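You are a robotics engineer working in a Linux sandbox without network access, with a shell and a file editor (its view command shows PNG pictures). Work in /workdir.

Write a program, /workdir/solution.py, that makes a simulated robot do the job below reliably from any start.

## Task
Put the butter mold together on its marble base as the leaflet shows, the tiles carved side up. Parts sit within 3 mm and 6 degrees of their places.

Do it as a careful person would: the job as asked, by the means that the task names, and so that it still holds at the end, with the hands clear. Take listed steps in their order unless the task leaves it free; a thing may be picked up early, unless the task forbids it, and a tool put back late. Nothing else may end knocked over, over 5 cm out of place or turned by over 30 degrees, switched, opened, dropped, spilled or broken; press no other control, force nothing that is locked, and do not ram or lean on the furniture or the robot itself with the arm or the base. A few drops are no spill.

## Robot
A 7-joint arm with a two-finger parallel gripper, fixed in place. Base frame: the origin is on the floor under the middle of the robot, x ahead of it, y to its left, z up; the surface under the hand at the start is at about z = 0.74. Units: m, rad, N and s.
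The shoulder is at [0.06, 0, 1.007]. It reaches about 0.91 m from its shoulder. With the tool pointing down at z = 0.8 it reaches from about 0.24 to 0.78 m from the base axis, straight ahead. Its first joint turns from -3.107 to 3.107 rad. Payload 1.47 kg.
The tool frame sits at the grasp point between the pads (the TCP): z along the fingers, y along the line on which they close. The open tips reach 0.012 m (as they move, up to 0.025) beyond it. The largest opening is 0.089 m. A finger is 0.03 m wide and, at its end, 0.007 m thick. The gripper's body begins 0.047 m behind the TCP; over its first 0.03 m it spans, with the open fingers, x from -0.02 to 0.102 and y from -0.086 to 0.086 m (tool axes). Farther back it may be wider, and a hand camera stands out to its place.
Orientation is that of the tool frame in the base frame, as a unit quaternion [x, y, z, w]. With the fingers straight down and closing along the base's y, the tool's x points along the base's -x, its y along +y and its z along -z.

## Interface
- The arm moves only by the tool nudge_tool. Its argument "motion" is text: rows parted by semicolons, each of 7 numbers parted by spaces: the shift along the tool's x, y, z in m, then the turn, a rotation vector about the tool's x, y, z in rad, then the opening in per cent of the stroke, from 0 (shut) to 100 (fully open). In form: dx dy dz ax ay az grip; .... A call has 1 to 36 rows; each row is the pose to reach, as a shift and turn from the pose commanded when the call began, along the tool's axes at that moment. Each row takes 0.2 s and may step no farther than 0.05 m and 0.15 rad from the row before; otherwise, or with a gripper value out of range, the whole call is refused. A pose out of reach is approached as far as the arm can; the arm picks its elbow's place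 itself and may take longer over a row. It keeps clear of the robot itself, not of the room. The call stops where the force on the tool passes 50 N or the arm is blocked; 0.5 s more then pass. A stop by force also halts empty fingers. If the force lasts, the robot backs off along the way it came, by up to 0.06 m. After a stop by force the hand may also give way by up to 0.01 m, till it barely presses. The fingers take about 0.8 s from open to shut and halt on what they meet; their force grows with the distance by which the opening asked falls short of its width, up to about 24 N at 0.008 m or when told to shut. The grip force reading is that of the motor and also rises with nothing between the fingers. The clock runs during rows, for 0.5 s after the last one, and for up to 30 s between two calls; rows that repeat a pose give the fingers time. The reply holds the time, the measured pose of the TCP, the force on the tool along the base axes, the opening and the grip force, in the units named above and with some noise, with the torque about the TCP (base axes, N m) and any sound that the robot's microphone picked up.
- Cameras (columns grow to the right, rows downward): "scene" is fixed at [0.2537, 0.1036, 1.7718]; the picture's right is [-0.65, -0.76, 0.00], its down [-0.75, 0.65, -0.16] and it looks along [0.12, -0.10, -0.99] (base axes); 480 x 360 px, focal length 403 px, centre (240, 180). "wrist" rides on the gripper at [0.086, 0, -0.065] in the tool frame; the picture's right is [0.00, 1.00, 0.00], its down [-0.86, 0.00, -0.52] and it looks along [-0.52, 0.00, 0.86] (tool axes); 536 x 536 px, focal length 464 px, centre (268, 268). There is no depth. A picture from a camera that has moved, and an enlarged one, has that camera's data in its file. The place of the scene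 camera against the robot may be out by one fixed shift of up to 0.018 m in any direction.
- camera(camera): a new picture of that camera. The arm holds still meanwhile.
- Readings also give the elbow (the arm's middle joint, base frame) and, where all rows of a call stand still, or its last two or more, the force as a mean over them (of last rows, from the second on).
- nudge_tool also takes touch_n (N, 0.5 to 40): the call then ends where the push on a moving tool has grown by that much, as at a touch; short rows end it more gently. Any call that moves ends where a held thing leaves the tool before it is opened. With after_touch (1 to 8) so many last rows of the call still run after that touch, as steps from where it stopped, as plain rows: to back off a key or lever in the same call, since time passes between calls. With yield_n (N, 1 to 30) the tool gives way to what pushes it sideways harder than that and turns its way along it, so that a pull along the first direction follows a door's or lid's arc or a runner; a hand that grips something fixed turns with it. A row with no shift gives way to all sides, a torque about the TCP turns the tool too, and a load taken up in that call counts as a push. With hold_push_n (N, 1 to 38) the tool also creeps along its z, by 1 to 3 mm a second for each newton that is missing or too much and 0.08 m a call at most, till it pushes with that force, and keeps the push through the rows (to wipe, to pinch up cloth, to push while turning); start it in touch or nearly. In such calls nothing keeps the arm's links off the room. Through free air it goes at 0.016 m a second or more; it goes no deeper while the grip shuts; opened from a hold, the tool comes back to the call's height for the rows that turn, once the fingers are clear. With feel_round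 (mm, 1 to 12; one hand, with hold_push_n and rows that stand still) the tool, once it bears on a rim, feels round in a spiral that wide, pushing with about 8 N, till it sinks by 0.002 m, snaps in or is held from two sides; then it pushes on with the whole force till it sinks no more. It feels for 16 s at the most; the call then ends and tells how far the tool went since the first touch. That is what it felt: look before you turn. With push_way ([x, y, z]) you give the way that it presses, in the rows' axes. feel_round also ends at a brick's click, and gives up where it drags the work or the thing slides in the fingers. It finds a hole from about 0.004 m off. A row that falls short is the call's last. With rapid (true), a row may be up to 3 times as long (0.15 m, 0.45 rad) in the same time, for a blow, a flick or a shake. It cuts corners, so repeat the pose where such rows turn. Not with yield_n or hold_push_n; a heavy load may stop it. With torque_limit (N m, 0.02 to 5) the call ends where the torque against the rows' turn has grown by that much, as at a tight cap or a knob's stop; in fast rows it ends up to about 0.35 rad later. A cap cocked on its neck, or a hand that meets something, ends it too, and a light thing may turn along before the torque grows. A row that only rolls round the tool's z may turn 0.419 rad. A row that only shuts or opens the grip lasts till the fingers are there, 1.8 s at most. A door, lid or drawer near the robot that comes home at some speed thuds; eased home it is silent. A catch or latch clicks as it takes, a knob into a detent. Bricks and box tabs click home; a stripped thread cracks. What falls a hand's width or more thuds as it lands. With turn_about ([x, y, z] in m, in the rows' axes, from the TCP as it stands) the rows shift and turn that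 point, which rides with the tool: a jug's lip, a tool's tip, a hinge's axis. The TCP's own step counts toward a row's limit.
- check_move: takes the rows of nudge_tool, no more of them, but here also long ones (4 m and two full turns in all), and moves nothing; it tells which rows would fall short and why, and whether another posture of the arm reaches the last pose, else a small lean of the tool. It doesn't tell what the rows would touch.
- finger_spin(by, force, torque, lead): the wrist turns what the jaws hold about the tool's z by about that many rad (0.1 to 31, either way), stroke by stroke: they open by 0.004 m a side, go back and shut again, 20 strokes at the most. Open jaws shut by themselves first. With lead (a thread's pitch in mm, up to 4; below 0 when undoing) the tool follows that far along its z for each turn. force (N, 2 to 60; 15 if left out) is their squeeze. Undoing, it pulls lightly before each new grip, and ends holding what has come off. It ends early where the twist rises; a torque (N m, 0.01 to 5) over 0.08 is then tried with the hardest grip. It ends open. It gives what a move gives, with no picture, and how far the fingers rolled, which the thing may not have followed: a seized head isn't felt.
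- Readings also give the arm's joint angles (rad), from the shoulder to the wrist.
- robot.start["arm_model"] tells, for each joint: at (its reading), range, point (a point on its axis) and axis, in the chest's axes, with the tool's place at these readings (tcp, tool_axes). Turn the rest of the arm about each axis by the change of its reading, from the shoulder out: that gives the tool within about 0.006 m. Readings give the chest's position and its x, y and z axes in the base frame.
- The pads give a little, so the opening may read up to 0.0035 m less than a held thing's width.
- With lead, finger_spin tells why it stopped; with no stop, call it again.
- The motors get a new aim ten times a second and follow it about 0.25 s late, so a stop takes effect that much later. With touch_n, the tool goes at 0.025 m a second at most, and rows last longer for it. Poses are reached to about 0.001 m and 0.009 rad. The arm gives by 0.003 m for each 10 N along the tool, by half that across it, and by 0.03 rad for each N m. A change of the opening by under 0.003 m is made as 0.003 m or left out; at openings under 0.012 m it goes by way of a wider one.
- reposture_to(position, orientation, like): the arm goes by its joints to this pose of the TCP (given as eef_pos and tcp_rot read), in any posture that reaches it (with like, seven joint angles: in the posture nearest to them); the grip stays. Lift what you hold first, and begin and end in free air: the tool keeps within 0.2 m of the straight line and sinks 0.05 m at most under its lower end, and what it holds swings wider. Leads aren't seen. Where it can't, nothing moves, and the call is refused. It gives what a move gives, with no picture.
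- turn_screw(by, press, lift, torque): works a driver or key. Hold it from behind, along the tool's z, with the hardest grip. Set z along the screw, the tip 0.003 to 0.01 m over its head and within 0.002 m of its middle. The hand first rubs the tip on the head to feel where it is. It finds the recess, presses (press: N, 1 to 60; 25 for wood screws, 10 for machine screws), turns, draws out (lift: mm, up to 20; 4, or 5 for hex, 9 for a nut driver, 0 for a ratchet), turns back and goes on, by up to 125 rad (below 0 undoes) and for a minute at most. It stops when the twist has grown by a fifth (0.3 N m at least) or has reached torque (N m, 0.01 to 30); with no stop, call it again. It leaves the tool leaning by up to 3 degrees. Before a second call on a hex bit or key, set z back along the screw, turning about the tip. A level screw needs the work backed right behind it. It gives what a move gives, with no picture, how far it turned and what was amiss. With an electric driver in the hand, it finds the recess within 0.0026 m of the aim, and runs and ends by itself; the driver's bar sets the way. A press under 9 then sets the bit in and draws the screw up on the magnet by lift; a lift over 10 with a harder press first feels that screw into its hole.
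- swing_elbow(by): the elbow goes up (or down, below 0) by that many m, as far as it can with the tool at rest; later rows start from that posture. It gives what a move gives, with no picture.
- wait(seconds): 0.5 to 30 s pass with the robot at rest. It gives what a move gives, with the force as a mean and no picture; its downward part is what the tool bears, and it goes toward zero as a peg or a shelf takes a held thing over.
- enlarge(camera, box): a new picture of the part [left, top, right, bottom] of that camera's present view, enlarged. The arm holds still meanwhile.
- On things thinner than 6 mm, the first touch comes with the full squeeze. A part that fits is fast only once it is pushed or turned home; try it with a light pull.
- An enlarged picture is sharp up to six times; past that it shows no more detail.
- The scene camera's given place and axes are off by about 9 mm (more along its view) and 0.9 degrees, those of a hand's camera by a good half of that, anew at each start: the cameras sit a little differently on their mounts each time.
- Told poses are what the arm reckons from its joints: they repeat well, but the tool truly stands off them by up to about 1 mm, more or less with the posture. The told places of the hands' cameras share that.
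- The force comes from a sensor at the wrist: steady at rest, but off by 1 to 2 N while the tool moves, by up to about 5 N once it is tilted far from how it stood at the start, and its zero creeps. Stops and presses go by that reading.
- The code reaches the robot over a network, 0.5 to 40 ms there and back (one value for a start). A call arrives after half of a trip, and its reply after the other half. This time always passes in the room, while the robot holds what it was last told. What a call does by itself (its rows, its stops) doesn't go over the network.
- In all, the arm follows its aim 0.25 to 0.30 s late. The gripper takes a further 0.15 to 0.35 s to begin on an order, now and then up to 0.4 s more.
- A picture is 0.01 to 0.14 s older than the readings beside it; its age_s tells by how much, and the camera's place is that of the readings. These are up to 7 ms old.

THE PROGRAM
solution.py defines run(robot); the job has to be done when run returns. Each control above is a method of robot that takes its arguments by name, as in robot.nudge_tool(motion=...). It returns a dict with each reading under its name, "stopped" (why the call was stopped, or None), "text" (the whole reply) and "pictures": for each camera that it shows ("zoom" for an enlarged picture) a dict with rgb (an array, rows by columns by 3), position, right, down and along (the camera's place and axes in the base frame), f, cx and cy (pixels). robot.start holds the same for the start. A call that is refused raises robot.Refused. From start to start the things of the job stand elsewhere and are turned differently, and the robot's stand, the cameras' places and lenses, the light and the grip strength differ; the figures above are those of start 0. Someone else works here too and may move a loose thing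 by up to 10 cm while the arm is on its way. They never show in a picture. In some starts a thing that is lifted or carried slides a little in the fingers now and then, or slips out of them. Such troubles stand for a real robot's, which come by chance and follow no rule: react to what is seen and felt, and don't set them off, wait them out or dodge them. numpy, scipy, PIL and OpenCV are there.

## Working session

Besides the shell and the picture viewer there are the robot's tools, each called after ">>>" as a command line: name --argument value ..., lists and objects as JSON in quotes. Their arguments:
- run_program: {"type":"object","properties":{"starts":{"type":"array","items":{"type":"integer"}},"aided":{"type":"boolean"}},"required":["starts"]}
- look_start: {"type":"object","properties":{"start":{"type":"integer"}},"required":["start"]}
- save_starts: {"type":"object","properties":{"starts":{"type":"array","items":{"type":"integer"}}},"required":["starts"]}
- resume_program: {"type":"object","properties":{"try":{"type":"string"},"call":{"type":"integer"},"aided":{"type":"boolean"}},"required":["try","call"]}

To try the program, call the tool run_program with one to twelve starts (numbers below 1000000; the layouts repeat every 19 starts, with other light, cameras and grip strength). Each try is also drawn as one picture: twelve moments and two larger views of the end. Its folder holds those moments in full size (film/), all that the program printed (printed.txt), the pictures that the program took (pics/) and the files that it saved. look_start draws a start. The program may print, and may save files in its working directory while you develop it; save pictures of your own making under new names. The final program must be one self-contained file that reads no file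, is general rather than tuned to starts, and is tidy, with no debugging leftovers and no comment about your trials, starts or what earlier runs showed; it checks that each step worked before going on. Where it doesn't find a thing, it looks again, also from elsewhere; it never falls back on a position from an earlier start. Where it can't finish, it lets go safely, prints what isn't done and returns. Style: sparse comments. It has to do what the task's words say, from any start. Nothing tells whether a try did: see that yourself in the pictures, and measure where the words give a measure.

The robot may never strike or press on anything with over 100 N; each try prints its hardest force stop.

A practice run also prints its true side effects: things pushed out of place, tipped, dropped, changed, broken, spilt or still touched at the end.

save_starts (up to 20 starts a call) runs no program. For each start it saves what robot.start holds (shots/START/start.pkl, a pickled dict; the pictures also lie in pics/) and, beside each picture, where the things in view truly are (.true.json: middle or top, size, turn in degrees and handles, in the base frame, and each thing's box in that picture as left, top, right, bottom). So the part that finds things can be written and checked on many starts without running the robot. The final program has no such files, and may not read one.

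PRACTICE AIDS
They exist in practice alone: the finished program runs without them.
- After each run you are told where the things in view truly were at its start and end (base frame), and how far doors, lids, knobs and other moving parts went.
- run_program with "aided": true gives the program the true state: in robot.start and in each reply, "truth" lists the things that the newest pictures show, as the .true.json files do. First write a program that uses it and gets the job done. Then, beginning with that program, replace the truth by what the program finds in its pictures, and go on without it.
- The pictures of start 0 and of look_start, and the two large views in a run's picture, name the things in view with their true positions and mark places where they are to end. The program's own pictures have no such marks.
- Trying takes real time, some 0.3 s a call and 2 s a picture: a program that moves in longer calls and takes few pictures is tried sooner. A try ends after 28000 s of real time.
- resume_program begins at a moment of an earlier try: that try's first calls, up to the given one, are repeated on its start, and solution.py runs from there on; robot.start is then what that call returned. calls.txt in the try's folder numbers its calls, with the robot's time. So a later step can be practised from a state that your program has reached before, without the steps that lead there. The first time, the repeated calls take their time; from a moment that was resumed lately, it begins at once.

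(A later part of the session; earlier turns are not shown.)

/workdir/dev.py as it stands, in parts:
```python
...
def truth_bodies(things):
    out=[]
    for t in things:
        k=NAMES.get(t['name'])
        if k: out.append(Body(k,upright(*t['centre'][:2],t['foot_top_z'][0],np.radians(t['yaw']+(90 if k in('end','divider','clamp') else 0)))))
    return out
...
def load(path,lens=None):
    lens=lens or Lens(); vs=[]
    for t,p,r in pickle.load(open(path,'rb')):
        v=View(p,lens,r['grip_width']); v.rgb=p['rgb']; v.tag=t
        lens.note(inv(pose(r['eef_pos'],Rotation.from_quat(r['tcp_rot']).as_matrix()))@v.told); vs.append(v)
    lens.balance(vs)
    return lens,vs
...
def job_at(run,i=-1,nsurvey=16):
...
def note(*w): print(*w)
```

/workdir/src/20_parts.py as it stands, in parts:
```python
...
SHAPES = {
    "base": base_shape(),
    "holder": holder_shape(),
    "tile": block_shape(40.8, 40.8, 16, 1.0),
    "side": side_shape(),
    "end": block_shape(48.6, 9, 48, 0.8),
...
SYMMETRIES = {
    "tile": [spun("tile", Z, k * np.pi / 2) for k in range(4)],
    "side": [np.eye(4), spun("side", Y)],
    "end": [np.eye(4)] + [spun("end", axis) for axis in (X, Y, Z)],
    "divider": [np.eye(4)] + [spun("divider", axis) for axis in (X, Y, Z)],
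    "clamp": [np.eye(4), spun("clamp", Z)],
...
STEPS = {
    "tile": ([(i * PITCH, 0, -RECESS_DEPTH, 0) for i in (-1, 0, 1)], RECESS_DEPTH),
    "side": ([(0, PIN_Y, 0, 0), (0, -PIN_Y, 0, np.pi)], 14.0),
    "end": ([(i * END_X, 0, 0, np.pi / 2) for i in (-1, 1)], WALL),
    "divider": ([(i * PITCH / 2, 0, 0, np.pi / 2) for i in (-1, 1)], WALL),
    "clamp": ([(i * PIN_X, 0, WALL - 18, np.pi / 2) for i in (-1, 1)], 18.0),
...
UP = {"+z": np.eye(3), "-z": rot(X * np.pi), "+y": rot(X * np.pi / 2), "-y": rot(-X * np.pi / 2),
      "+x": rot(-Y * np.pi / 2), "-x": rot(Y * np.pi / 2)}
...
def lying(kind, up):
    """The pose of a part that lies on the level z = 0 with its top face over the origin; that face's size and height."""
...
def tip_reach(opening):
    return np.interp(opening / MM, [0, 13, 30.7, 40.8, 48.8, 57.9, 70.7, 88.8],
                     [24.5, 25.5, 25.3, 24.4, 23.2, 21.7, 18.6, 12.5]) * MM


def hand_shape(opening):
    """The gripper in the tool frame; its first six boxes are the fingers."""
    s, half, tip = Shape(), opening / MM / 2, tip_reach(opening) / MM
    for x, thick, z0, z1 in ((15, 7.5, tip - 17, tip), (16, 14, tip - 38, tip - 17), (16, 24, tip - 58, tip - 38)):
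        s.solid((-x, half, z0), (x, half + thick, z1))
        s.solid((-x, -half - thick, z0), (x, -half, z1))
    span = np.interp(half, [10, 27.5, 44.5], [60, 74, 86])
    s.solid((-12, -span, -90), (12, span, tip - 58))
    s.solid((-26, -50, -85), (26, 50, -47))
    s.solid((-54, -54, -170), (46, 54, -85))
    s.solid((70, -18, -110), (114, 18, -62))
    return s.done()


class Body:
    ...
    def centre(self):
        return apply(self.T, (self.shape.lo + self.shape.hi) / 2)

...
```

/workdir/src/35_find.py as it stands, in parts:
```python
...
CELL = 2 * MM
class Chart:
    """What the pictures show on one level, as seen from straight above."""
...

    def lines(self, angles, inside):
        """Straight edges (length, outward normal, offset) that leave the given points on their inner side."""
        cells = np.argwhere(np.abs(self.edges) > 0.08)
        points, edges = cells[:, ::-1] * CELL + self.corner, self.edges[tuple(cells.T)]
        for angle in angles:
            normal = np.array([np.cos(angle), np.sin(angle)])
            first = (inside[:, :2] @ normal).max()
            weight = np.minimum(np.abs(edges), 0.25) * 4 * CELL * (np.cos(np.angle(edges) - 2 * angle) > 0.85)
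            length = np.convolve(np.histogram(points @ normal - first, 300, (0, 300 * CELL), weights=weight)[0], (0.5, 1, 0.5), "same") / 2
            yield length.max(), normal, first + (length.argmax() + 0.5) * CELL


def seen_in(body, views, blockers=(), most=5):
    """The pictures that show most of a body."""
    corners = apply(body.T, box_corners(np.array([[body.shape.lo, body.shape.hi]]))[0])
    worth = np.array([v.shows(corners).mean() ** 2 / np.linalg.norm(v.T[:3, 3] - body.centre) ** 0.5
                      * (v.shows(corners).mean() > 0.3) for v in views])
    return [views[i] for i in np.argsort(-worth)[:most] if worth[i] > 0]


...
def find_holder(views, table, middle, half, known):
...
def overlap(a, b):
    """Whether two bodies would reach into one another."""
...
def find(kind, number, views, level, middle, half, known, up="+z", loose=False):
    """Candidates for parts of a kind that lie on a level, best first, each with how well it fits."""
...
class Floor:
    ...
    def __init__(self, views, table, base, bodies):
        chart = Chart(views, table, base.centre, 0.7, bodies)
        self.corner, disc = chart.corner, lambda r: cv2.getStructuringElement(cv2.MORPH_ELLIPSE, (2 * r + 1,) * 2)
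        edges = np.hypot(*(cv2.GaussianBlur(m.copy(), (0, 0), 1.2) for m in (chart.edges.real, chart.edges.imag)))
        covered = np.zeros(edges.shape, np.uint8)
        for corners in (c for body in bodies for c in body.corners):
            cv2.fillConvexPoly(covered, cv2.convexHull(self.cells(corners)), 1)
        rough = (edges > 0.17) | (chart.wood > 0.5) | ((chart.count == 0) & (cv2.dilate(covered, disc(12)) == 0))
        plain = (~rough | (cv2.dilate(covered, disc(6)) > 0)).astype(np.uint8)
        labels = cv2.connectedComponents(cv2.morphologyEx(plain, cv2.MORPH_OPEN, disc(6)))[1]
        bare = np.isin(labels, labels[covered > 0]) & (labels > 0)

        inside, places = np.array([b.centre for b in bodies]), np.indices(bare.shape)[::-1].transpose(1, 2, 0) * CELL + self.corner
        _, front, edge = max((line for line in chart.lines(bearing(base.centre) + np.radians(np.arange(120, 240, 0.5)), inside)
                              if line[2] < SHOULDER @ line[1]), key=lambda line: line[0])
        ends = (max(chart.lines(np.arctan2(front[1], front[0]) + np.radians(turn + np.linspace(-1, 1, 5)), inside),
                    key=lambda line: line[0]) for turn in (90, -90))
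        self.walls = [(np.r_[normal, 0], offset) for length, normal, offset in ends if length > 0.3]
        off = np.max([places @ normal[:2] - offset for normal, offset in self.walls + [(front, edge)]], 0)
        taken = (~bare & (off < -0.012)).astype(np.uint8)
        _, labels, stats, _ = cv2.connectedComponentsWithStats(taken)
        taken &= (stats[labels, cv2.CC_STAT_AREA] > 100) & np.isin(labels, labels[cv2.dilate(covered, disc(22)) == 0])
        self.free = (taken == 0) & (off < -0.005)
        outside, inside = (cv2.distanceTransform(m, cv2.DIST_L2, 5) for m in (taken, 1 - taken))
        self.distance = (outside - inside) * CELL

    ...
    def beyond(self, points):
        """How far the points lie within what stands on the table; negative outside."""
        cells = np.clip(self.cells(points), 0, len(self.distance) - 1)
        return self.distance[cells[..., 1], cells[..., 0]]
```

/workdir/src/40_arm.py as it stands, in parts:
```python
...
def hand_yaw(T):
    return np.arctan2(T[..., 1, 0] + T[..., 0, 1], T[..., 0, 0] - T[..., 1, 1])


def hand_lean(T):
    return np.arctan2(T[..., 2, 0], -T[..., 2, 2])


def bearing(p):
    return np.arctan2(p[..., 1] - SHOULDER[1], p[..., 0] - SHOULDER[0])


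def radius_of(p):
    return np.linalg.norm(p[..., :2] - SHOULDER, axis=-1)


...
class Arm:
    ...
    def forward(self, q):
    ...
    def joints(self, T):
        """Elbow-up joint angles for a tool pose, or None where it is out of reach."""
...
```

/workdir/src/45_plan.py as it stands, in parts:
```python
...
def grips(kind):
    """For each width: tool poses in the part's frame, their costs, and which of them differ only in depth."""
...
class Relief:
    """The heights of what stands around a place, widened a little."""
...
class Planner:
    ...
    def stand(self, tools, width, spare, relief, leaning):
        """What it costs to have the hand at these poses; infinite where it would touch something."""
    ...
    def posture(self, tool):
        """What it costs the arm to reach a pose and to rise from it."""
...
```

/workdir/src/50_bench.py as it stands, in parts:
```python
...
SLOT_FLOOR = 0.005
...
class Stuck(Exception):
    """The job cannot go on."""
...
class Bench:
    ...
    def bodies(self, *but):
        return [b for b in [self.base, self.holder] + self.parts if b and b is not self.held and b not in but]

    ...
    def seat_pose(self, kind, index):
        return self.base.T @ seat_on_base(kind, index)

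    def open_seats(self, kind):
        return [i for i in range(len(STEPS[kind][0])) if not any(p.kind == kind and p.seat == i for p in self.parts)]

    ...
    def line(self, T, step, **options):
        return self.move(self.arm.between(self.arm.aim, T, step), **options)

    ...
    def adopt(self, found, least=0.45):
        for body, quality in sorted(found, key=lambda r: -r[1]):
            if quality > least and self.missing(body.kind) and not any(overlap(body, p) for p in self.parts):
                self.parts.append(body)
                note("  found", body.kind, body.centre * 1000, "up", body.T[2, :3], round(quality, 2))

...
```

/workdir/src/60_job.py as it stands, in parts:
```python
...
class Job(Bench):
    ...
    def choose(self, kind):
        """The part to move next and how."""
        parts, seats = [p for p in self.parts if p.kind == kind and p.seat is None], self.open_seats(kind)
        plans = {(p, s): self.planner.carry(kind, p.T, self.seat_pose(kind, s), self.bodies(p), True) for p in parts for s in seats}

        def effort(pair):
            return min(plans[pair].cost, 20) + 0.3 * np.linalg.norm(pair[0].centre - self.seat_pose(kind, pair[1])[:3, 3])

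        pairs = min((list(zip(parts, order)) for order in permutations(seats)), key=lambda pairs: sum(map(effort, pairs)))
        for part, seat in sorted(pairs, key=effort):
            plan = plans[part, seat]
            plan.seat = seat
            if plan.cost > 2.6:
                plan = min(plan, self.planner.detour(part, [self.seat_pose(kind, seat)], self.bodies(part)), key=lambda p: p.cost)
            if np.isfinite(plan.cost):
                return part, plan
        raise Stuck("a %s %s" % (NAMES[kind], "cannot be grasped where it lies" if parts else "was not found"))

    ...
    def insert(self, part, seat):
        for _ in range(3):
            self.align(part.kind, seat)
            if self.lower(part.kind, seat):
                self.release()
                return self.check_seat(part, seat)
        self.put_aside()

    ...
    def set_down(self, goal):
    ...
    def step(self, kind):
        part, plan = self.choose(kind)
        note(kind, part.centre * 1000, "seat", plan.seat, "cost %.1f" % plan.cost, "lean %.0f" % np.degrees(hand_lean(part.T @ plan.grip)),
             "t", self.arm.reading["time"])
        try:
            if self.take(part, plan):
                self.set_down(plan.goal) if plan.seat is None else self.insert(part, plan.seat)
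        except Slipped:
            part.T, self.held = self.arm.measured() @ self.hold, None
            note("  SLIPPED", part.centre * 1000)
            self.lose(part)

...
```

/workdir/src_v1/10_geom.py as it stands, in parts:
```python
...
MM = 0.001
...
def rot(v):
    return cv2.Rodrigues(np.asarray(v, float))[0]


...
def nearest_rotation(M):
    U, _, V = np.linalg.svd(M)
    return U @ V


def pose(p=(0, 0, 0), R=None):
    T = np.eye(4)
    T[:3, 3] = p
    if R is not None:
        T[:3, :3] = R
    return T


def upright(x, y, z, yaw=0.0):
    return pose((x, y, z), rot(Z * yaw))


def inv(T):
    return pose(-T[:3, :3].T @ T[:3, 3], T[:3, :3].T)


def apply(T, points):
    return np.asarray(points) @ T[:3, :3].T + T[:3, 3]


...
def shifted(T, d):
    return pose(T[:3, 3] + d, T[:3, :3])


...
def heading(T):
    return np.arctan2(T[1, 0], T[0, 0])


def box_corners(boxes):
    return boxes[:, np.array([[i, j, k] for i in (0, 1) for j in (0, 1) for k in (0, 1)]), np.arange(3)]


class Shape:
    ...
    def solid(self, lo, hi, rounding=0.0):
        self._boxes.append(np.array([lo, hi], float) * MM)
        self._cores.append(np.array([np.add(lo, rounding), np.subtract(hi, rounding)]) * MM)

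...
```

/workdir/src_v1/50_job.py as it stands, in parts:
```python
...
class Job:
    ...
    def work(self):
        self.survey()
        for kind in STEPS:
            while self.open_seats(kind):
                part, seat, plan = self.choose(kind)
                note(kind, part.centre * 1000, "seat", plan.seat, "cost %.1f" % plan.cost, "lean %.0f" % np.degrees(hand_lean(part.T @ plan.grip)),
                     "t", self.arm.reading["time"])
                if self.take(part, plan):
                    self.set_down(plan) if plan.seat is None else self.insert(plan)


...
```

View /workdir/v/a.png

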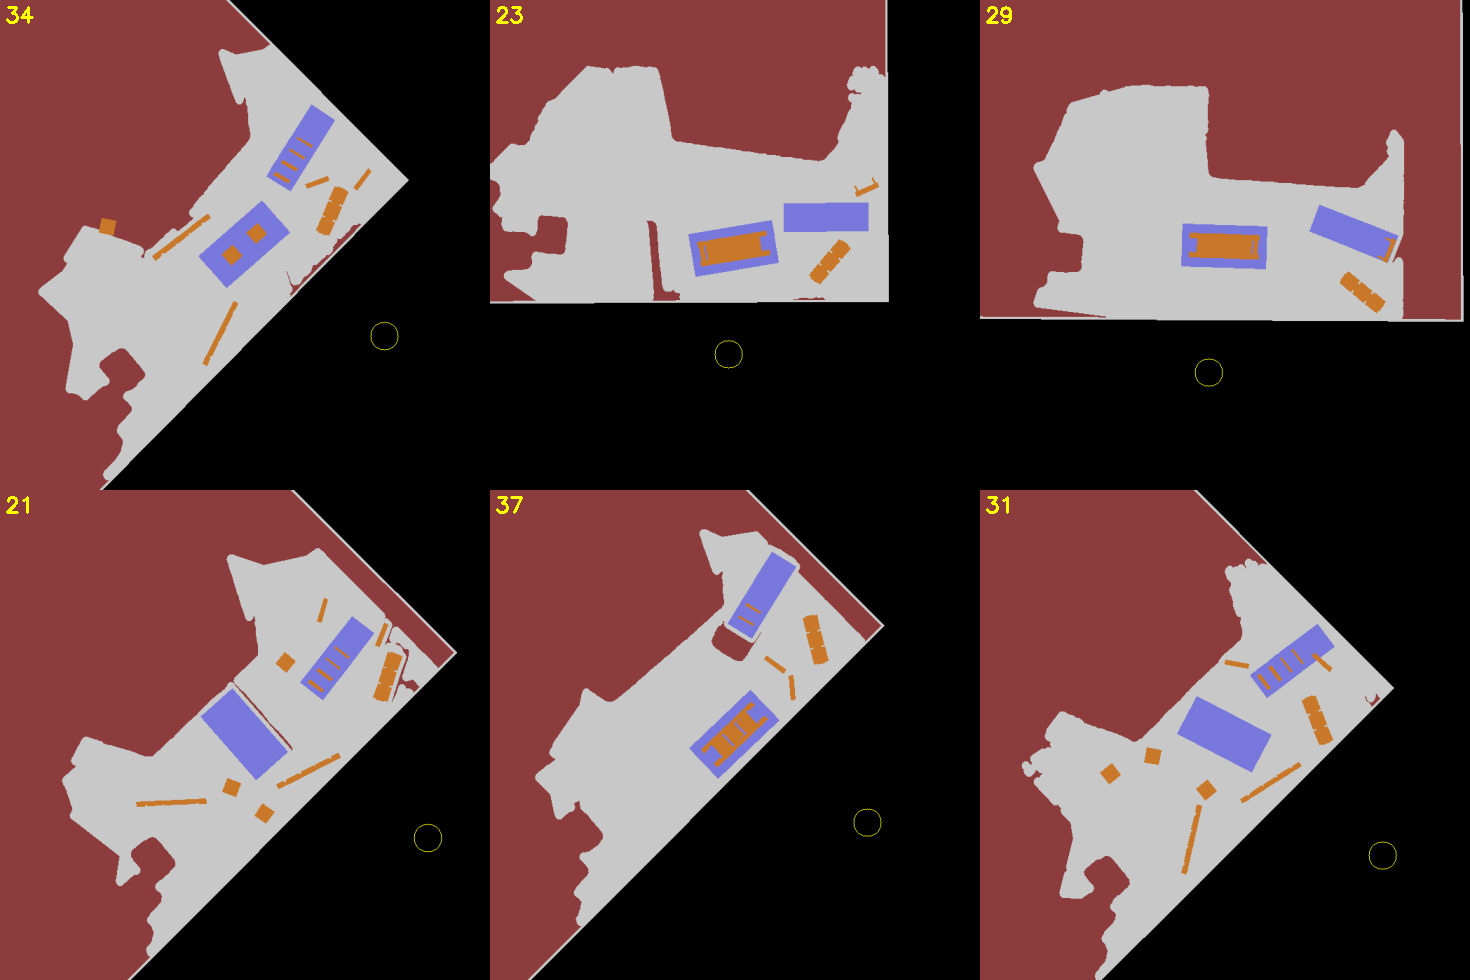

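```bash
cd /workdir && cat > /tmp/f3.py <<'E'
exec(open('dev.py').read())
from scipy.signal import find_peaks
for d in sorted(glob.glob('runs/01[45]_start*')):
    j,vs=job_at(d[5:],16)
    ch=Chart(vs[:16],j.table,j.base.centre,0.7,j.bodies())
    inside=np.array([b.centre for b in j.bodies()])
    normal=j.planner.floor.walls[0][0][:2]; a=np.arctan2(normal[1],normal[0]); a=np.round(a/(np.pi/4))*np.pi/4; normal=np.array([np.cos(a),np.sin(a)])
    out=[]
    for thr,cap in ((0.08,0.25),(0.04,0.12)):
        cells=np.argwhere(np.abs(ch.edges)>thr); points,edges=cells[:,::-1]*CELL+ch.corner,ch.edges[tuple(cells.T)]
        first=(inside[:,:2]@normal).max()
        w=np.minimum(np.abs(edges),cap)/cap*CELL*(np.cos(np.angle(edges)-2*a)>0.85)
        L=np.convolve(np.histogram(points@normal-first,300,(0,300*CELL),weights=w)[0],(0.5,1,0.5),'same')/2
        pk=find_peaks(L,height=0.12,distance=4)[0]
        out.append(' '.join('%d:%.2f'%((first+(p+.5)*CELL)*1000,L[p]) for p in pk[:6]))
    print(d[5:],'first %d'%(first*1000),' | '.join(out))
E
python3 /tmp/f3.py
```

```text
014_start1 first 328 333:0.19 411:0.51 425:0.41 435:0.30 447:0.36 479:0.49 | 333:0.21 373:0.12 411:0.52 425:0.43 435:0.32 447:0.38
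014_start6 first 424 513:0.55 531:0.39 549:0.32 579:0.30 587:0.64 597:0.23 | 513:0.56 531:0.41 551:0.34 579:0.34 587:0.64 597:0.28
015_start19 first 306 341:0.19 353:0.14 463:0.56 475:0.43 497:0.39 529:0.38 | 341:0.22 355:0.18 463:0.56 475:0.44 497:0.41 529:0.44
015_start21 first 358 413:0.53 425:0.43 435:0.39 449:0.36 479:0.55 493:0.14 | 363:0.15 381:0.15 401:0.13 413:0.54 425:0.44 435:0.41
015_start23 first 390 461:0.63 481:0.45 493:0.41 535:0.52 551:0.14 559:0.24 | 413:0.14 461:0.64 473:0.34 481:0.46 493:0.43 535:0.54
015_start29 first 438 441:0.23 451:0.17 471:0.21 483:0.17 561:0.53 575:0.45 | 441:0.25 453:0.20 471:0.23 483:0.20 561:0.55 575:0.47
015_start31 first 311 326:0.29 334:0.22 344:0.19 352:0.16 386:0.13 410:0.55 | 324:0.33 334:0.25 344:0.23 352:0.20 368:0.14 376:0.14
015_start34 first 314 317:0.18 327:0.16 413:0.59 427:0.50 435:0.45 445:0.46 | 317:0.21 327:0.19 341:0.13 353:0.14 369:0.15 385:0.19
015_start36 first 229 284:0.23 300:0.17 318:0.15 348:0.13 362:0.59 376:0.52 | 232:0.13 256:0.13 274:0.14 284:0.27 300:0.21 314:0.19
015_start37 first 305 316:0.26 326:0.18 336:0.12 412:0.39 428:0.40 446:0.38 | 316:0.28 326:0.20 336:0.15 346:0.16 364:0.15 384:0.13
```

```bash
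cd /workdir && python3 - <<'E'
def sub(p,a,b,n=1):
    s=open(p).read(); assert a in s,(p,a); open(p,'w').write(s.replace(a,b,n))
p='src/35_find.py'
s=open(p).read(); a=s.index('    def lines('); b=s.index('def seen_in')
s=s[:a]+'''    def border(self, angles, inside, where):
        """The nearest long straight edge around the given points: its length, outward normal and offset."""
        cells = np.argwhere((np.abs(self.edges) > 0.08) & where)
        points, edges, lines = cells[:, ::-1] * CELL + self.corner, self.edges[tuple(cells.T)], []
        for angle in angles:
            normal = np.array([np.cos(angle), np.sin(angle), 0])
            first = (inside @ normal).max()
            weight = np.minimum(np.abs(edges), 0.25) * 2 * CELL * (np.cos(np.angle(edges) - 2 * angle) > 0.85)
            counts = np.histogram(points @ normal[:2] - first, 300, (0, 300 * CELL), weights=weight)[0]
            lines.append((np.convolve(counts, (0.5, 1, 0.5), "same"), normal, first + (np.arange(300) + 0.5) * CELL))
        lengths, normal, offsets = max(lines, key=lambda line: line[0].max())
        i = np.argmax(lengths >= 0.6 * lengths.max())
        i += lengths[i:i + 3].argmax()
        return lengths[i], normal, offsets[i]


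'''+s[b:]
a=s.index('        _, front, edge = max('); b=s.index('        taken = (~bare')
s=s[:a]+'''        _, front, edge = chart.border(bearing(base.centre) + np.radians(np.arange(120, 240, 0.5)), inside, True)
        ends = [chart.border(np.arctan2(front[1], front[0]) + np.radians(turn + np.linspace(-1, 1, 5)), inside, places @ front[:2] < edge)
                for turn in (90, -90)]
        note("  edges", edge, ends)
        self.walls = [(normal, offset) for length, normal, offset in ends if length > 0.25]
        off = np.max([places @ normal[:2] - offset for normal, offset in self.walls + [(front, edge)]], 0)
'''+s[b:]
open(p,'w').write(s)
E
cat > /tmp/f4.py <<'E'
exec(open('dev.py').read())
for d in sorted(glob.glob('runs/01[45]_start*')):
    print(d[5:],end=''); j,vs=job_at(d[5:],16)
E
python3 /tmp/f4.py | sed 's/np.float64//g; s/array//g; s/\([0-9]\.[0-9][0-9][0-9]\)[0-9]*/\1/g'
```

```text
014_start1  edges -0.351 [((0.485), ([ 0.71, -0.71,  0.  ]), (0.411)), ((0.074), ([-0.71,  0.71,  0.  ]), (0.521))]
014_start6  edges -0.251 [((0.541), ([-0., -1.,  0.]), (0.512)), ((0.092), ([-0.01,  1.  ,  0.  ]), (0.415))]
015_start19  edges -0.251 [((0.559), ([-0., -1.,  0.]), (0.459)), ((0.152), ([-0.02,  1.  ,  0.  ]), (0.639))]
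015_start21  edges -0.351 [((0.490), ([ 0.71, -0.71,  0.  ]), (0.414)), ((0.090), ([-0.71,  0.71,  0.  ]), (0.594))]
015_start23  edges -0.202 [((0.610), ([ 0., -1.,  0.]), (0.461)), ((0.086), ([-0.01,  1.  ,  0.  ]), (0.475))]
015_start29  edges -0.204 [((0.496), ([ 0., -1.,  0.]), (0.561)), ((0.091), ([-0.01,  1.  ,  0.  ]), (0.363))]
015_start31  edges -0.352 [((0.510), ([ 0.71, -0.71,  0.  ]), (0.409)), ((0.095), ([-0.69,  0.72,  0.  ]), (0.527))]
015_start34  edges -0.301 [((0.552), ([ 0.71, -0.71,  0.  ]), (0.410)), ((0.083), ([-0.71,  0.71,  0.  ]), (0.521))]
015_start36  edges -0.351 [((0.498), ([ 0.7 , -0.71,  0.  ]), (0.361)), ((0.080), ([-0.71,  0.7 ,  0.  ]), (0.565))]
015_start37  edges -0.402 [((0.367), ([ 0.71, -0.71,  0.  ]), (0.413)), ((0.076), ([-0.71,  0.71,  0.  ]), (0.519))]
```

```bash
cd /workdir && sed -i '/note("  edges"/d' src/35_find.py && cat > /tmp/p2.py <<'E'
exec(open('dev.py').read())
for s,kind in ((34,'tile'),(23,'clamp')):
    j,vs=job_at('015_start%d'%s,-1)
    bs=[]
    for k,T,se in pickle.load(open('/tmp/state%d.pkl'%s,'rb')):
        b=Body(k,T); b.seat=se; bs.append(b)
    j.base,j.holder,j.parts=bs[0],bs[1],bs[2:]
    part=j.parts[-1]; P=j.planner
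    print(part.kind,part.centre,radius_of(part.centre),np.degrees(bearing(part.centre)),np.degrees(heading(part.T)))
    here=Relief(j.bodies(part),j.table,part.T[:3,3])
    for width,poses,cost,group in grips(kind):
        T=part.T@poses; c=P.stand(T,width,0.016,here,0.3)+cost
        ok=np.flatnonzero(np.isfinite(c)); print(width,len(poses),len(ok))
        rows={}
        for i in ok[np.argsort(c[ok])]:
            key=(round(np.degrees(hand_yaw(T[i]))/10)*10,round(np.degrees(hand_lean(T[i]))/5)*5)
            if key not in rows:
                q=j.arm.joints(T[i]); rows[key]=(round(c[i],1),round(P.posture(T[i]),1),None if q is None else q[[1,3,5,6]])
        for k,v in sorted(rows.items()): print('  ',k,v)
E
python3 /tmp/p2.py | sed 's/np.float64//g; s/array//g'
```

```text
tile [0.37 0.79 0.75] 0.8490474801265717 68.5474677710213 169.33828384411373
0.0408 2628 8
   (-100, -30) ((18.9), inf, None)
   (80, 30) ((18.8), inf, None)
0.0408 2628 0
0.016 8680 0
clamp [ 0.54 -0.39  0.75] 0.6170221952462107 -39.27293939213381 -65.56317562710497
0.068 800 18
   (-160, -10) ((8.0), (0.0), ([0.7 , 1.67, 0.74, 1.74]))
   (-160, 5) ((4.8), (0.0), ([0.77, 1.52, 0.9 , 2.06]))
   (-160, 20) ((3.7), (0.0), ([0.89, 1.3 , 1.16, 2.25]))
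   (20, -20) ((3.5), (0.0), ([ 0.89,  1.3 ,  1.16, -0.89]))
   (20, -5) ((4.8), (0.0), ([ 0.77,  1.52,  0.9 , -1.08]))
   (20, 10) ((7.6), (0.0), ([ 0.7 ,  1.67,  0.74, -1.4 ]))
0.012 2392 0
```

```bash
cd /workdir && cp -r src src_v2 && cat > src/45_plan.py <<'E'


# ---------------------------------------------------------------- planning grasps

PICK_SPARES, RELEASE_SPARE = (0.016, 0.009), 0.008
FAIR, EXTRA_LEG = 2.6, 1.5


def pinches(kind):
    """The boxes of a part that the pads can take between them, each with the axis on which they close."""
    shape = SHAPES[kind]
    if kind == "clamp":
        return [(shape.boxes[0], 0), (shape.boxes[0], 1), (np.array([[-20, -6, 18], [20, 6, 30]]) * MM, 2)]
    if kind == "presser":
        return [(shape.boxes[3], 1), (shape.boxes[1], 1), (np.array([[-67, -8, 0], [67, 8, 58]]) * MM, 2)]
    return [(np.array([shape.lo, shape.hi]), axis) for axis in range(3) if shape.hi[axis] - shape.lo[axis] < 0.07]


def transformed(poses, points):
    return points @ poses[:, :3, :3].transpose(0, 2, 1) + poses[:, None, :3, 3]


@lru_cache(None)
def hand_points(width, spare, boxes=None):
    """Points on the front and the flanks of the space that the hand takes up as it opens by spare."""
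    shut, wide = hand_shape(width).boxes[:boxes], hand_shape(width + spare).boxes[:boxes]
    points = []
    for i, (lo, hi) in enumerate(zip(np.minimum(shut[:, 0], wide[:, 0]), np.maximum(shut[:, 1], wide[:, 1]))):
        step = 0.005 if i < 4 else 0.009 if i < 6 else 0.014 if i < 10 else 0.04
        grid = np.stack(np.meshgrid(*[np.linspace(a, b, int((b - a) / step) + 2) for a, b in zip(lo, hi)]), -1).reshape(-1, 3)
        points.append(grid[(grid[:, 2] == hi[2]) | ((grid[:, 0] == lo[0]) | (grid[:, 0] == hi[0])) & (boxes is None)])
    return np.concatenate(points).astype(np.float32)


@lru_cache(None)
def grips(kind):
    """For each width: tool poses in the part's frame, their costs, and which of them are much alike."""
    shape, sets = SHAPES[kind], []
    for (lo, hi), axis in pinches(kind):
        middle, half, width = (lo + hi) / 2, (hi - lo) / 2, hi[axis] - lo[axis]
        tip, plane = tip_reach(width), [k for k in range(3) if k != axis]
        steps = [np.array([i for i in range(-64, 65) if abs(i) < h / MM + 16 and (abs(i) > h / MM - 14 or i % 8 == 0)]) * MM
                 for h in half[plane]]
        offsets = np.array(list(product(*steps)))
        pad = np.array(list(product(np.linspace(-14, 14, 15), np.linspace(-7.5, 7.5, 8)))) * MM
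        near = [(x, y * (width / 2 + 0.005), tip - z) for x in (-0.015, 0, 0.015) for y in (-1, 1) for z in (0, 0.012, 0.024)]
        near += [(x, 0, z) for x, z in ((-0.012, tip - 0.054), (0.012, tip - 0.054), (-0.028, -0.043), (0.028, -0.043),
                                        (0.07, -0.056), (0.092, -0.056), (0.116, -0.056), (-0.056, -0.08))]
        most = np.prod(np.minimum(np.sort(2 * half[plane]), (0.016, 0.03))) / 0.016 / 0.03
        found = []
        for n, (sign, angle) in enumerate(product((-1, 1), np.arange(24) * np.pi / 12)):
            y, z = np.eye(3)[axis] * sign, np.array([np.cos(angle), np.sin(angle)]) @ np.eye(3)[plane]
            R = np.c_[np.cross(y, z), y, z]
            depth = (half[plane] - np.abs(offsets[:, None] + pad @ R[plane][:, ::2].T)).min(2)
            cover = np.clip(depth / 0.002 + 0.5, 0, 1).mean(1)
            at, cover = offsets[cover > 0.04], cover[cover > 0.04]
            poses = np.repeat(pose(middle - (tip - 0.0085) * z, R)[None], len(at), 0)
            poses[:, plane, 3] += at
            points = transformed(poses, np.array(near))[:, :, None]
            keep = ~((points > shape.boxes[:, 0] - MM) & (points < shape.boxes[:, 1] + MM)).all(3).any((1, 2))
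            lever = np.abs(at @ np.eye(3)[plane, 0]) / (0.05 if half[0] > 0.03 or kind == "presser" else 0.025)
            share = np.minimum(cover / most, 1)
            cost = 2 * (1 - share) ** 2 + 12 * np.maximum(0.35 - share, 0) + lever ** 2 + 0.3 * (1 - most) + 2 * width
            cost += 3 * np.maximum(-at @ z[plane] - half[plane] @ np.abs(z[plane]) + 0.012, 0)
            found.append([m[keep] for m in (poses.astype(np.float32), cost, n * 10000 + np.round(at / 0.009) @ (100, 1))])
        sets.append((round(width, 4), *map(np.concatenate, zip(*found))))
    return sets


def up_side(T):
    return max(UP, key=lambda up: UP[up][2] @ T[2, :3])


@lru_cache(None)
def turns_needed(kind):
    """For each way of lying: the first way that looks the same, and how many quarter turns bring it upright."""
    alike = {up: min(list(UP).index(up_side(R @ S[:3, :3])) for S in SYMMETRIES[kind]) for up, R in UP.items()}
    count = {up: 0 for up in UP if alike[up] == 0}
    for level, up, to in product(range(3), UP, UP):
        if count.get(to) == level and any(abs(np.cross(UP[up][2], UP[to][2])[axis]) > 0.9 for _, axis in pinches(kind)):
            count.setdefault(up, level + 1)
    return {up: (list(UP)[alike[up]], count[up]) for up in UP}


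class Relief:
    """The heights of what stands around a place, widened a little."""

    def __init__(self, bodies, table, middle):
        self.corner, self.height = middle[:2] - 0.3, np.full((600, 600), table - MM, np.float32)
        for corners in sorted((c for b in bodies for c in b.slices()), key=lambda c: c[:, 2].max()):
            hull = cv2.convexHull(np.round((corners[:, :2] - self.corner) / MM * 8).astype(np.int32))
            cv2.fillConvexPoly(self.height, hull, float(corners[:, 2].max()), shift=3)
        self.height = cv2.dilate(self.height, cv2.getStructuringElement(cv2.MORPH_ELLIPSE, (5, 5)))

    def clearance(self, points):
        cells = np.clip((points[..., :2] - self.corner) / MM + 0.5, 0, 599).astype(np.int32)
        return points[..., 2] - self.height[cells[..., 1], cells[..., 0]]


class Plan:
    """Take the part at grip (the tool in its frame) and bring it to goal: a seat, or a spot on the table."""

    def __init__(self, cost=np.inf, grip=None, width=0.0, spare=0.0, goal=None, turn=None, seating=False):
        self.cost, self.grip, self.width, self.spare = cost, grip, width, spare
        self.goal, self.turn, self.seating = goal, turn, seating

    def __lt__(self, other):
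        return self.cost < other.cost


class Planner:
    def __init__(self, arm, floor, table):
        self.arm, self.floor, self.table, self.failed = arm, floor, table, []

    def overhang(self, points):
        """How far the points reach into a wall, or over other things by more than their height allows."""
        excess = self.floor.beyond(points) - np.minimum(0.42 * (points[..., 2] - self.table), 0.04)
        for normal, offset in self.floor.walls:
            excess = np.maximum(excess, points @ normal - offset)
        return np.maximum(excess.max(-1), 0)

    def stand(self, tools, points, relief, leaning):
        """What it costs to have these points of the hand at the poses; infinite where they would touch something."""
        cost, lean = np.full(len(tools), np.inf), hand_lean(tools)
        wrist = tools[:, :3, 3] - 0.27 * tools[:, :3, 2]
        ok = (np.abs(tools[:, 2, 1]) < 0.3) & (lean > -0.6) & (lean < 1.35) & (radius_of(wrist) < 0.76)
        ok &= (tools[:, 2, :3] @ points[::7].T).min(1) + tools[:, 2, 3] > self.table - MM
        if ok.any():
            points = transformed(tools[ok], points)
            room = relief.clearance(points).min(1)
            cost[ok] = np.where(room < 1.1 * MM, np.inf, leaning * (lean[ok] / 0.45) ** 2 + 0.1 * (lean[ok] < -0.1)
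                                + 0.2 * np.clip(1 - room / 0.004, 0, 1) + np.sqrt(self.overhang(points[:, ::2]) / 0.003))
        return cost

    def posture(self, tool):
        """What it costs the arm to reach a pose and to rise from it."""
        q, above = self.arm.joints(tool), self.arm.joints(shifted(tool, 0.04 * Z))
        if q is None or above is None or abs(q[6]) > 2.75 or min(q[3], above[3]) < 0.42:
            return np.inf
        wrist = self.arm.forward(q)[2][5] + 0.055 * np.array([X, -X, Y, -Y, -Z])
        if wrist[:, 2].min() < self.table + 0.07:
            return np.inf
        return 3 * max(abs(q[6]) - 2.2, 0) ** 2 + 4 * max(0.8 - q[3], 0) ** 2 + 4 * max(q[3] - 2.9, 0) + self.overhang(wrist) / 0.01

    def picks(self, kind, start, others):
        """The grasps with which the fingertips are free where the part lies, with their costs so far."""
        here, sets = Relief(others, self.table, start[:3, 3]), []
        for (width, poses, cost, group), (i, spare) in product(grips(kind), enumerate(PICK_SPARES)):
            tools = start.astype(np.float32) @ poses
            tips = self.stand(tools, hand_points(width, spare, 2), here, 0.12)
            order = np.argsort(cost + tips)[:np.isfinite(tips).sum()]
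            order = order[np.argsort(group[order], kind="stable")]
            first = np.unique(group[order], return_index=True, return_inverse=True)
            whole = self.stand(tools[order[first[1]]], hand_points(width, spare), here, 0.12)
            total = (cost + tips)[order] + (whole - tips[order[first[1]]])[first[2]] + 0.3 * i
            for T in self.failed:
                gap = np.abs(tools[order] - T)
                total += (gap[:, :3, 3].max(1) < 0.012) & (gap[:, :3, :3].max((1, 2)) < 0.15)
            order, total = order[np.isfinite(total)], total[np.isfinite(total)]
            sets.append((width, spare, poses[order], total, group[order]))
        return sets

    def carry(self, kind, start, picks, goal, others, seating):
        """The best single grasp that takes a part from start to goal, or to a pose that looks the same."""
        there, leaning, options = Relief(others, self.table, goal[:3, 3]), 1.4 if seating else 0.1, []
        for (width, spare, poses, cost, group), turn in product(picks, SYMMETRIES[kind]):
            tools = (goal @ inv(turn)).astype(np.float32) @ poses
            total = cost + self.stand(tools, hand_points(width, RELEASE_SPARE, 2), there, leaning)
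            order = np.argsort(total)[:np.isfinite(total).sum()]
            order = order[np.unique(group[order], return_index=True)[1]]
            total = cost[order] + self.stand(tools[order], hand_points(width, RELEASE_SPARE), there, leaning)
            options += [Plan(c, pose(poses[i][:3, 3], nearest_rotation(poses[i][:3, :3].astype(float))), width, spare, goal, turn, seating)
                        for c, i in zip(total, order) if np.isfinite(c)]
        best, known = Plan(), {}
        for plan in sorted(options):
            for tool in (start @ plan.grip, goal @ inv(plan.turn) @ plan.grip):
                key = tuple(np.round(tool[:3] * (30, 30, 30, 25)).ravel())
                if plan.cost < best.cost:
                    known[key] = known[key] if key in known else self.posture(tool)
                    plan.cost += known[key]
            best = min(best, plan)
        return best

    def spots(self, kind, up, near, others):
        """Free places on the table for a part that lies one way, the roomiest for each heading."""
        rest = lying(kind, up)[0]
        lo, hi = (f(apply(rest, box_corners(SHAPES[kind].boxes)), axis=(0, 1)) for f in (np.min, np.max))
        outline = np.array(list(product(*[np.linspace(a, b, int((b - a) / 0.012) + 2) for a, b in zip(lo[:2], hi[:2])], [0])))
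        taken = (~self.floor.free).astype(np.uint8)
        for corners in (c for b in others for c in b.corners):
            cv2.fillConvexPoly(taken, cv2.convexHull(self.floor.cells(corners)), 1)
        room = cv2.distanceTransform(1 - taken, cv2.DIST_L2, 5) * CELL
        places = np.c_[np.argwhere(room[::5, ::5] > 0.025)[:, ::-1] * 5 * CELL + self.floor.corner]
        places = np.c_[places, np.full(len(places), self.table)]
        for yaw in np.arange(12) * np.pi / 6 if len(places) else ():
            cells = np.clip(self.floor.cells(places[:, None] + outline @ rot(Z * yaw).T), 0, len(room) - 1)
            free = room[cells[..., 1], cells[..., 0]].min(1)
            merit = (np.minimum(free, 0.07) - 0.25 * np.maximum(np.abs(radius_of(places) - 0.52) - 0.06, 0)
                     - 0.03 * np.linalg.norm(places - near, axis=1) - (free < 0.02))
            if merit.max() > -0.5:
                yield upright(*places[merit.argmax()], yaw) @ rest

    def way(self, kind, start, goal, others, legs):
        """The first move of a good way to the seat, over the table if need be, at the cost of the whole way."""
        picks, ways = self.picks(kind, start, others), turns_needed(kind)
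        best, (now, needed) = self.carry(kind, start, picks, goal, others, True), ways[up_side(start)]
        for turns in range(max(needed - 1, 0), needed + 1):
            if best.cost < FAIR + 5 * (needed + turns) or legs <= max(turns, 1):
                break
            ups = [now] if turns == needed else {up for up, count in ways.values() if count == turns}
            firsts = [self.carry(kind, start, picks, spot, others, False) for up in ups for spot in self.spots(kind, up, goal[:3, 3], others)]
            for plan in sorted(firsts)[:5]:
                if plan.cost + EXTRA_LEG < best.cost:
                    rest = self.way(kind, plan.goal, goal, others, legs - 1).cost
                    plan.cost += EXTRA_LEG + rest
                    best = min(best, plan)
                    if rest < 1.5 + 6 * turns:
                        break
        return best
E
python3 - <<'E'
def sub(p,a,b,n=1):
    s=open(p).read(); assert a in s,(p,a); open(p,'w').write(s.replace(a,b,n))
p='src/20_parts.py'
sub(p,'''    s.solid((70, -18, -110), (114, 18, -62))
''','''    s.solid((70, -18, -110), (114, 18, -62))
    s.solid((-42, -42, -300), (42, 42, -170))
''')
s=open(p).read()
s+='''
    def slices(self):
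        """The corners of its boxes, those of a tilted body cut into steps."""
        if np.abs(self.T[2, :3]).max() > 0.998:
            return self.corners
        cuts = [np.linspace(lo, hi, 5).T for lo, hi in self.shape.boxes]
        cells = [[c[range(3), i], c[range(3), np.add(i, 1)]] for c in cuts for i in product(range(4), repeat=3)]
        return apply(self.T, box_corners(np.array(cells)))
'''
open(p,'w').write(s)
p='src/60_job.py'
s=open(p).read(); a=s.index('        """The part to move next and how."""'); b=s.index('        raise Stuck("a %s %s"')
s=s[:a]+'''        """The part to move next, the seat that it is meant for, and how to move it."""
        parts, seats = [p for p in self.parts if p.kind == kind and p.seat is None], self.open_seats(kind)
        picks = {p: self.planner.picks(kind, p.T, self.bodies(p)) for p in parts}
        plans = {(p, s): self.planner.carry(kind, p.T, picks[p], self.seat_pose(kind, s), self.bodies(p), True) for p in parts for s in seats}

        def effort(pair):
            return min(plans[pair].cost, 20) + 0.3 * np.linalg.norm(pair[0].centre - self.seat_pose(kind, pair[1])[:3, 3])

        pairs = min((list(zip(parts, order)) for order in permutations(seats)), key=lambda pairs: sum(map(effort, pairs)))
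        for part, seat in sorted(pairs, key=effort):
            plan = plans[part, seat]
            if plan.cost > FAIR:
                plan = self.planner.way(kind, part.T, self.seat_pose(kind, seat), self.bodies(part), 4)
            if np.isfinite(plan.cost):
                return part, seat, plan
'''+s[b:]
s=s.replace("part, plan = self.choose(kind)","part, seat, plan = self.choose(kind)").replace('"seat", plan.seat,','"seat", seat if plan.seating else None,')
s=s.replace("self.set_down(plan.goal) if plan.seat is None else self.insert(part, plan.seat)","self.insert(part, seat) if plan.seating else self.set_down(plan.goal)")
open(p,'w').write(s)
E
cat > /tmp/p3.py <<'E'
exec(open('dev.py').read())
for k in STEPS:
    t0=time.time(); g=grips(k); print(k,[(w,len(p)) for w,p,c,gr in g],round(time.time()-t0,1),turns_needed(k))
def desc(j,part,plan):
    if not np.isfinite(plan.cost): return 'NONE'
    A=part.T@plan.grip; B=plan.goal@inv(plan.turn)@plan.grip
    return 'cost %.1f w %.0f sp %.0f lean %.0f -> %.0f %s up %s tipz %.1f'%(plan.cost,plan.width*1000,plan.spare*1000,np.degrees(hand_lean(A)),np.degrees(hand_lean(B)),'SEAT' if plan.seating else plan.goal[:2,3],up_side(plan.goal),(Body('h',A,hand_shape(plan.width)).corners[...,2].min()-j.table)*1000)
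for s,kind in ((34,'tile'),(23,'clamp')):
    j,vs=job_at('015_start%d'%s,-1)
    bs=[]
    for k,T,se in pickle.load(open('/tmp/state%d.pkl'%s,'rb')):
        b=Body(k,T); b.seat=se; bs.append(b)
    j.base,j.holder,j.parts=bs[0],bs[1],bs[2:]
    for _ in range(4):
        t0=time.time(); part,seat,plan=j.choose(kind); print(s,desc(j,part,plan),round(time.time()-t0,1))
        if plan.seating: break
        part.T=plan.goal
E
python3 /tmp/p3.py
```

```text
tile [(np.float64(0.0408), 80202), (np.float64(0.0408), 80202), (np.float64(0.016), 100432)] 3.0 {'+z': ('+z', 0), '-z': ('-z', 2), '+y': ('+y', 1), '-y': ('+y', 1), '+x': ('+y', 1), '-x': ('+y', 1)}
side [(np.float64(0.013), 16172), (np.float64(0.048), 19750)] 0.9 {'+z': ('+z', 0), '-z': ('+z', 0), '+y': ('+y', 2), '-y': ('-y', 2), '+x': ('+x', 1), '-x': ('+x', 1)}
end [(np.float64(0.0486), 63864), (np.float64(0.009), 92916), (np.float64(0.048), 64528)] 2.8 {'+z': ('+z', 0), '-z': ('+z', 0), '+y': ('+y', 1), '-y': ('+y', 1), '+x': ('+x', 1), '-x': ('+x', 1)}
divider [(np.float64(0.0486), 53288), (np.float64(0.005), 92916), (np.float64(0.048), 53960)] 2.6 {'+z': ('+z', 0), '-z': ('+z', 0), '+y': ('+y', 1), '-y': ('+y', 1), '+x': ('+x', 1), '-x': ('+x', 1)}
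clamp [(np.float64(0.068), 42544), (np.float64(0.012), 66498), (np.float64(0.012), 53836)] 2.8 {'+z': ('+z', 0), '-z': ('-z', 2), '+y': ('+y', 1), '-y': ('+y', 1), '+x': ('+x', 1), '-x': ('+x', 1)}
presser [(np.float64(0.022), 10448), (np.float64(0.0406), 43440), (np.float64(0.058), 41304)] 2.7 {'+z': ('+z', 0), '-z': ('-z', 2), '+y': ('+y', 2), '-y': ('+y', 2), '+x': ('+x', 1), '-x': ('+x', 1)}
34 cost 8.5 w 41 sp 16 lean 30 -> 30 [0.17 0.56] up +z tipz 0.3 2.2
34 cost 0.4 w 41 sp 16 lean -0 -> -0 SEAT up +z tipz 4.5 0.5
23 cost 7.7 w 68 sp 16 lean -27 -> 60 [ 0.53 -0.04] up +z tipz 1.0 1.1
23 cost 0.3 w 12 sp 16 lean -0 -> -0 SEAT up +z tipz 19.5 0.7
```

```bash
cd /workdir && cat >> dev.py <<'E'
def desc(j,part,plan):
    if not np.isfinite(plan.cost): return 'NONE'
    A=part.T@plan.grip; B=plan.goal@inv(plan.turn)@plan.grip
    return '[%.1f w%.0f/%.0f %.0f>%.0f %s]'%(plan.cost,plan.width*1000,plan.spare*1000,np.degrees(hand_lean(A)),np.degrees(hand_lean(B)),'S' if plan.seating else up_side(plan.goal))
def play(j,kind,most=5):
    out=''
    while j.open_seats(kind) and any(p.kind==kind and p.seat is None for p in j.parts) and most:
        most-=1
        try: part,seat,plan=j.choose(kind)
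        except Stuck: return out+' STUCK'
        out+=desc(j,part,plan); part.T=plan.goal
        if plan.seating: part.seat=seat
    return out
E
cat > /tmp/p4.py <<'E'
exec(open('dev.py').read())
def note(*w): pass
for d in sorted(glob.glob('runs/01[45]_start*')):
    j,vs=job_at(d[5:],16); j.holder=find_holder(vs[:16],j.table,j.base.centre,0.6,[b for b in j.bodies(j.holder) if b.kind in('base','side','presser')])
    if '37' in d: j.adopt(find('end',4,vs[:16],j.table+SLOT_FLOOR,j.holder.centre,0.14,j.bodies()))
    t0=time.time()
    print(d[5:],' '.join(k[0]+play(j,k,7) for k in STEPS).replace('0>0 ','').replace('0>-0 ','').replace('-S','S').replace('/16',''),round(time.time()-t0))
E
python3 /tmp/p4.py
```

```text
014_start1 t[0.3 w41 S][0.4 w41 S][0.4 w41 S] s[0.0 w13 S][0.0 w13 S] e[0.0 w9 S][0.0 w9 S] d[0.0 w5 S][0.0 w5 S] c[0.3 w12 S][0.3 w12 S] p[0.1 w22 S] 29
014_start6 t[0.3 w41 S][0.4 w41 S][0.4 w41 S] s[0.0 w13 S][0.0 w13 S] e[0.0 w9 S][0.0 w9 S] d[0.0 w5 S][0.0 w5 S] c[0.3 w12 S][0.3 w12 S] p[0.1 w22 S] 15
015_start19 t[0.4 w41 S][0.4 w41 S][2.2 w41 -15>-15 S] s[0.0 w13 S][0.0 w13 S] e[0.0 w9 S][0.0 w9 S] d[0.0 w5 S][0.0 w5 S] c[0.3 w12 S][0.3 w12 S] p[0.5 w22 S] 17
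015_start21 t[0.3 w41 S][0.4 w41 S][0.4 w41 S] s[0.0 w13 S][0.4 w13 S] e[0.0 w9 S][0.0 w9 S] d[0.0 w5 S][0.0 w5 S] c[0.3 w12 S][1.0 w12 S] p[0.1 w22 S] 14
015_start23 t[0.4 w41 S][1.6 w41 -15>-15 S][1.7 w41 -15>-15 S] s[0.0 w13 S][0.0 w13 S] e[0.0 w9 S][0.0 w9 S] d[0.0 w5 S][0.0 w5 S] c[0.3 w12 S][0.7 w12 S] p[0.1 w22 S] 17
015_start29 t[0.3 w41 S][0.4 w41 S][1.1 w41 S] s[0.0 w13 S][0.0 w13 S] e[0.0 w9 S][0.0 w9 S] d[0.0 w5 S][0.0 w5 S] c[0.3 w12 S][0.3 w12 S] p[0.1 w22 S] 18
015_start31 t[0.4 w41 S][0.4 w41 S][3.0 w41 30>30 +z][0.4 w41 S] s[0.0 w13 S][0.0 w13 S] e[0.0 w9 S][0.0 w9 S] d[0.0 w5 S][0.0 w5 S] c[0.3 w12 S][0.4 w12 S] p[0.1 w22 S] 15
015_start34 t[0.4 w41 S][0.4 w41 S][3.1 w41 30>30 +z][0.4 w41 S] s[0.0 w13 S][0.0 w13 S] e[0.0 w9 S][0.0 w9 S] d[0.0 w5 S][0.0 w5 S] c[0.3 w12 S][0.4 w12 S] p[0.1 w22 S] 15
015_start36 t[0.4 w41 S][0.4 w41 S][3.0 w41 30>30 +z][0.4 w41 S] s[0.0 w13 S][0.7 w13 15>15 S] e[0.0 w9 S][0.0 w9 S] d[0.0 w5 S][0.0 w5 S] c[0.3 w12 S][0.3 w12 S] p[0.1 w22 S] 15
015_start37 t[0.3 w41 S][0.4 w41 S][0.4 w41 S] s[0.0 w13 S][0.1 w13 S] e[0.0 w9 S][2.2 w9 S] d[0.0 w5 S][0.0 w5 S] c[0.3 w12 S][0.3 w12 S] p[0.1 w22 S] 13
```

```bash
cd /workdir && cat > /tmp/p5.py <<'E'
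exec(open('dev.py').read())
def note(*w): pass
rng=np.random.default_rng(0)
j,vs=job_at('014_start1',16); base=[(p,p.T.copy()) for p in j.parts]
for kind in STEPS:
    for up in sorted({u for u,c in turns_needed(kind).values() if c}):
        if up=='+x' and kind in('side','clamp','presser'): continue
        for trial in range(2):
            for p,T in base: p.T=T.copy(); p.seat=None
            j.parts=[p for p,T in base]
            for k in STEPS:
                ps=[p for p in j.parts if p.kind==k]
                for i,p in enumerate(ps if k!=kind else ps[1:]): p.seat=i; p.T=j.seat_pose(k,i)
                if k==kind: part=ps[0]; break
            while True:
                T=upright(*(j.base.centre[:2]+rng.uniform(-.3,.3,2)),j.table,rng.uniform(0,6.3))@lying(kind,up)[0]; part.T=T
                c=j.planner.floor.cells(part.corners.reshape(-1,3))
                if j.planner.floor.free[c[:,1],c[:,0]].all() and not any(overlap(part,b) for b in j.bodies(part)): break
            t0=time.time(); print(kind,up,'r %.2f'%radius_of(part.centre),play(j,kind),round(time.time()-t0))
E
python3 /tmp/p5.py
```

```text
tile +y r 0.46 [5.0 w41/16 60>-30 S] 4
tile +y r 0.51 [7.4 w41/16 -30>60 +z][0.4 w41/16 0>0 S] 2
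tile -z r 0.67 [8.0 w41/16 -30>60 +y][4.7 w41/16 60>-30 S] 2
tile -z r 0.42 [8.0 w41/16 -30>60 +y][4.7 w41/16 60>-30 S] 2
side +y r 0.55 [6.6 w48/16 -30>60 +x][3.3 w13/16 60>-30 S] 3Traceback (most recent call last):
  File "/tmp/p5.py", line 19, in <module>
    t0=time.time(); print(kind,up,'r %.2f'%radius_of(part.centre),play(j,kind),round(time.time()-t0))
                                                                  ~~~~^^^^^^^^
  File "<string>", line 82, in play
  File "/workdir/src/60_job.py", line 28, in choose
    raise Stuck("a %s %s" % (NAMES[kind], "cannot be grasped where it lies" if parts else "was not found"))
                             ~~~~~^^^^^^
KeyError: 'side'
```

```bash
cd /workdir && sed -i 's/^NAMES={/KINDS={/; s/k=NAMES.get/k=KINDS.get/' dev.py && python3 /tmp/p5.py
```

```text
tile +y r 0.46 [5.0 w41/16 60>-30 S] 4
tile +y r 0.51 [7.4 w41/16 -30>60 +z][0.4 w41/16 0>0 S] 2
tile -z r 0.67 [8.0 w41/16 -30>60 +y][4.7 w41/16 60>-30 S] 2
tile -z r 0.42 [8.0 w41/16 -30>60 +y][4.7 w41/16 60>-30 S] 2
side +y r 0.55 [6.6 w48/16 -30>60 +x][3.3 w13/16 60>-30 S] 3
side +y r 0.72  STUCK 12
side -y r 0.64 [6.6 w48/16 -30>60 +x][3.3 w13/16 60>-30 S] 2
side -y r 0.68 [6.6 w48/16 -30>60 +x][3.3 w13/16 60>-30 S] 1
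end +x r 0.45 [2.9 w9/16 -30>60 +z][0.0 w9/16 0>0 S] 5
end +x r 0.71 [2.4 w9/16 60>-30 +z][0.0 w9/16 0>0 S] 3
end +y r 0.52 [3.8 w49/16 -15>75 +z][0.0 w9/16 -0>-0 S] 2
end +y r 0.75 [4.6 w49/16 -15>75 +z][0.0 w9/16 -0>-0 S] 2
divider +x r 0.68 [3.2 w5/16 60>-30 S] 3
divider +x r 0.62 [2.8 w5/16 -15>75 +z][0.0 w5/16 0>0 S] 3
divider +y r 0.73 [5.7 w49/16 -15>75 +z][0.0 w5/16 -0>-0 S] 2
divider +y r 0.63 [5.6 w49/16 -15>75 +z][0.0 w5/16 -0>-0 S] 2
clamp +y r 0.58 [3.5 w68/16 -30>60 +z][0.3 w12/16 -0>-0 S] 4
clamp +y r 0.58 [4.1 w68/16 -30>60 +z][0.3 w12/16 -0>-0 S] 2
clamp -z r 0.62 [10.6 w12/16 -30>60 +x][7.2 w12/16 60>-30 S] 2
clamp -z r 0.65 [10.6 w12/16 -30>60 +x][7.2 w12/16 60>-30 S] 2
presser +y r 0.43 [4.5 w58/16 -30>60 +x][2.0 w22/16 75>-15 S] 4
presser +y r 0.67 [4.5 w58/16 -30>60 +x][2.0 w22/16 75>-15 S] 1
presser -z r 0.67 [5.3 w41/16 -30>60 +x][2.9 w22/16 -30>60 +z][0.1 w22/16 0>0 S] 4
presser -z r 0.73 [6.2 w41/16 -30>60 +x][2.9 w22/16 -30>60 +z][0.1 w22/16 0>0 S] 4
```

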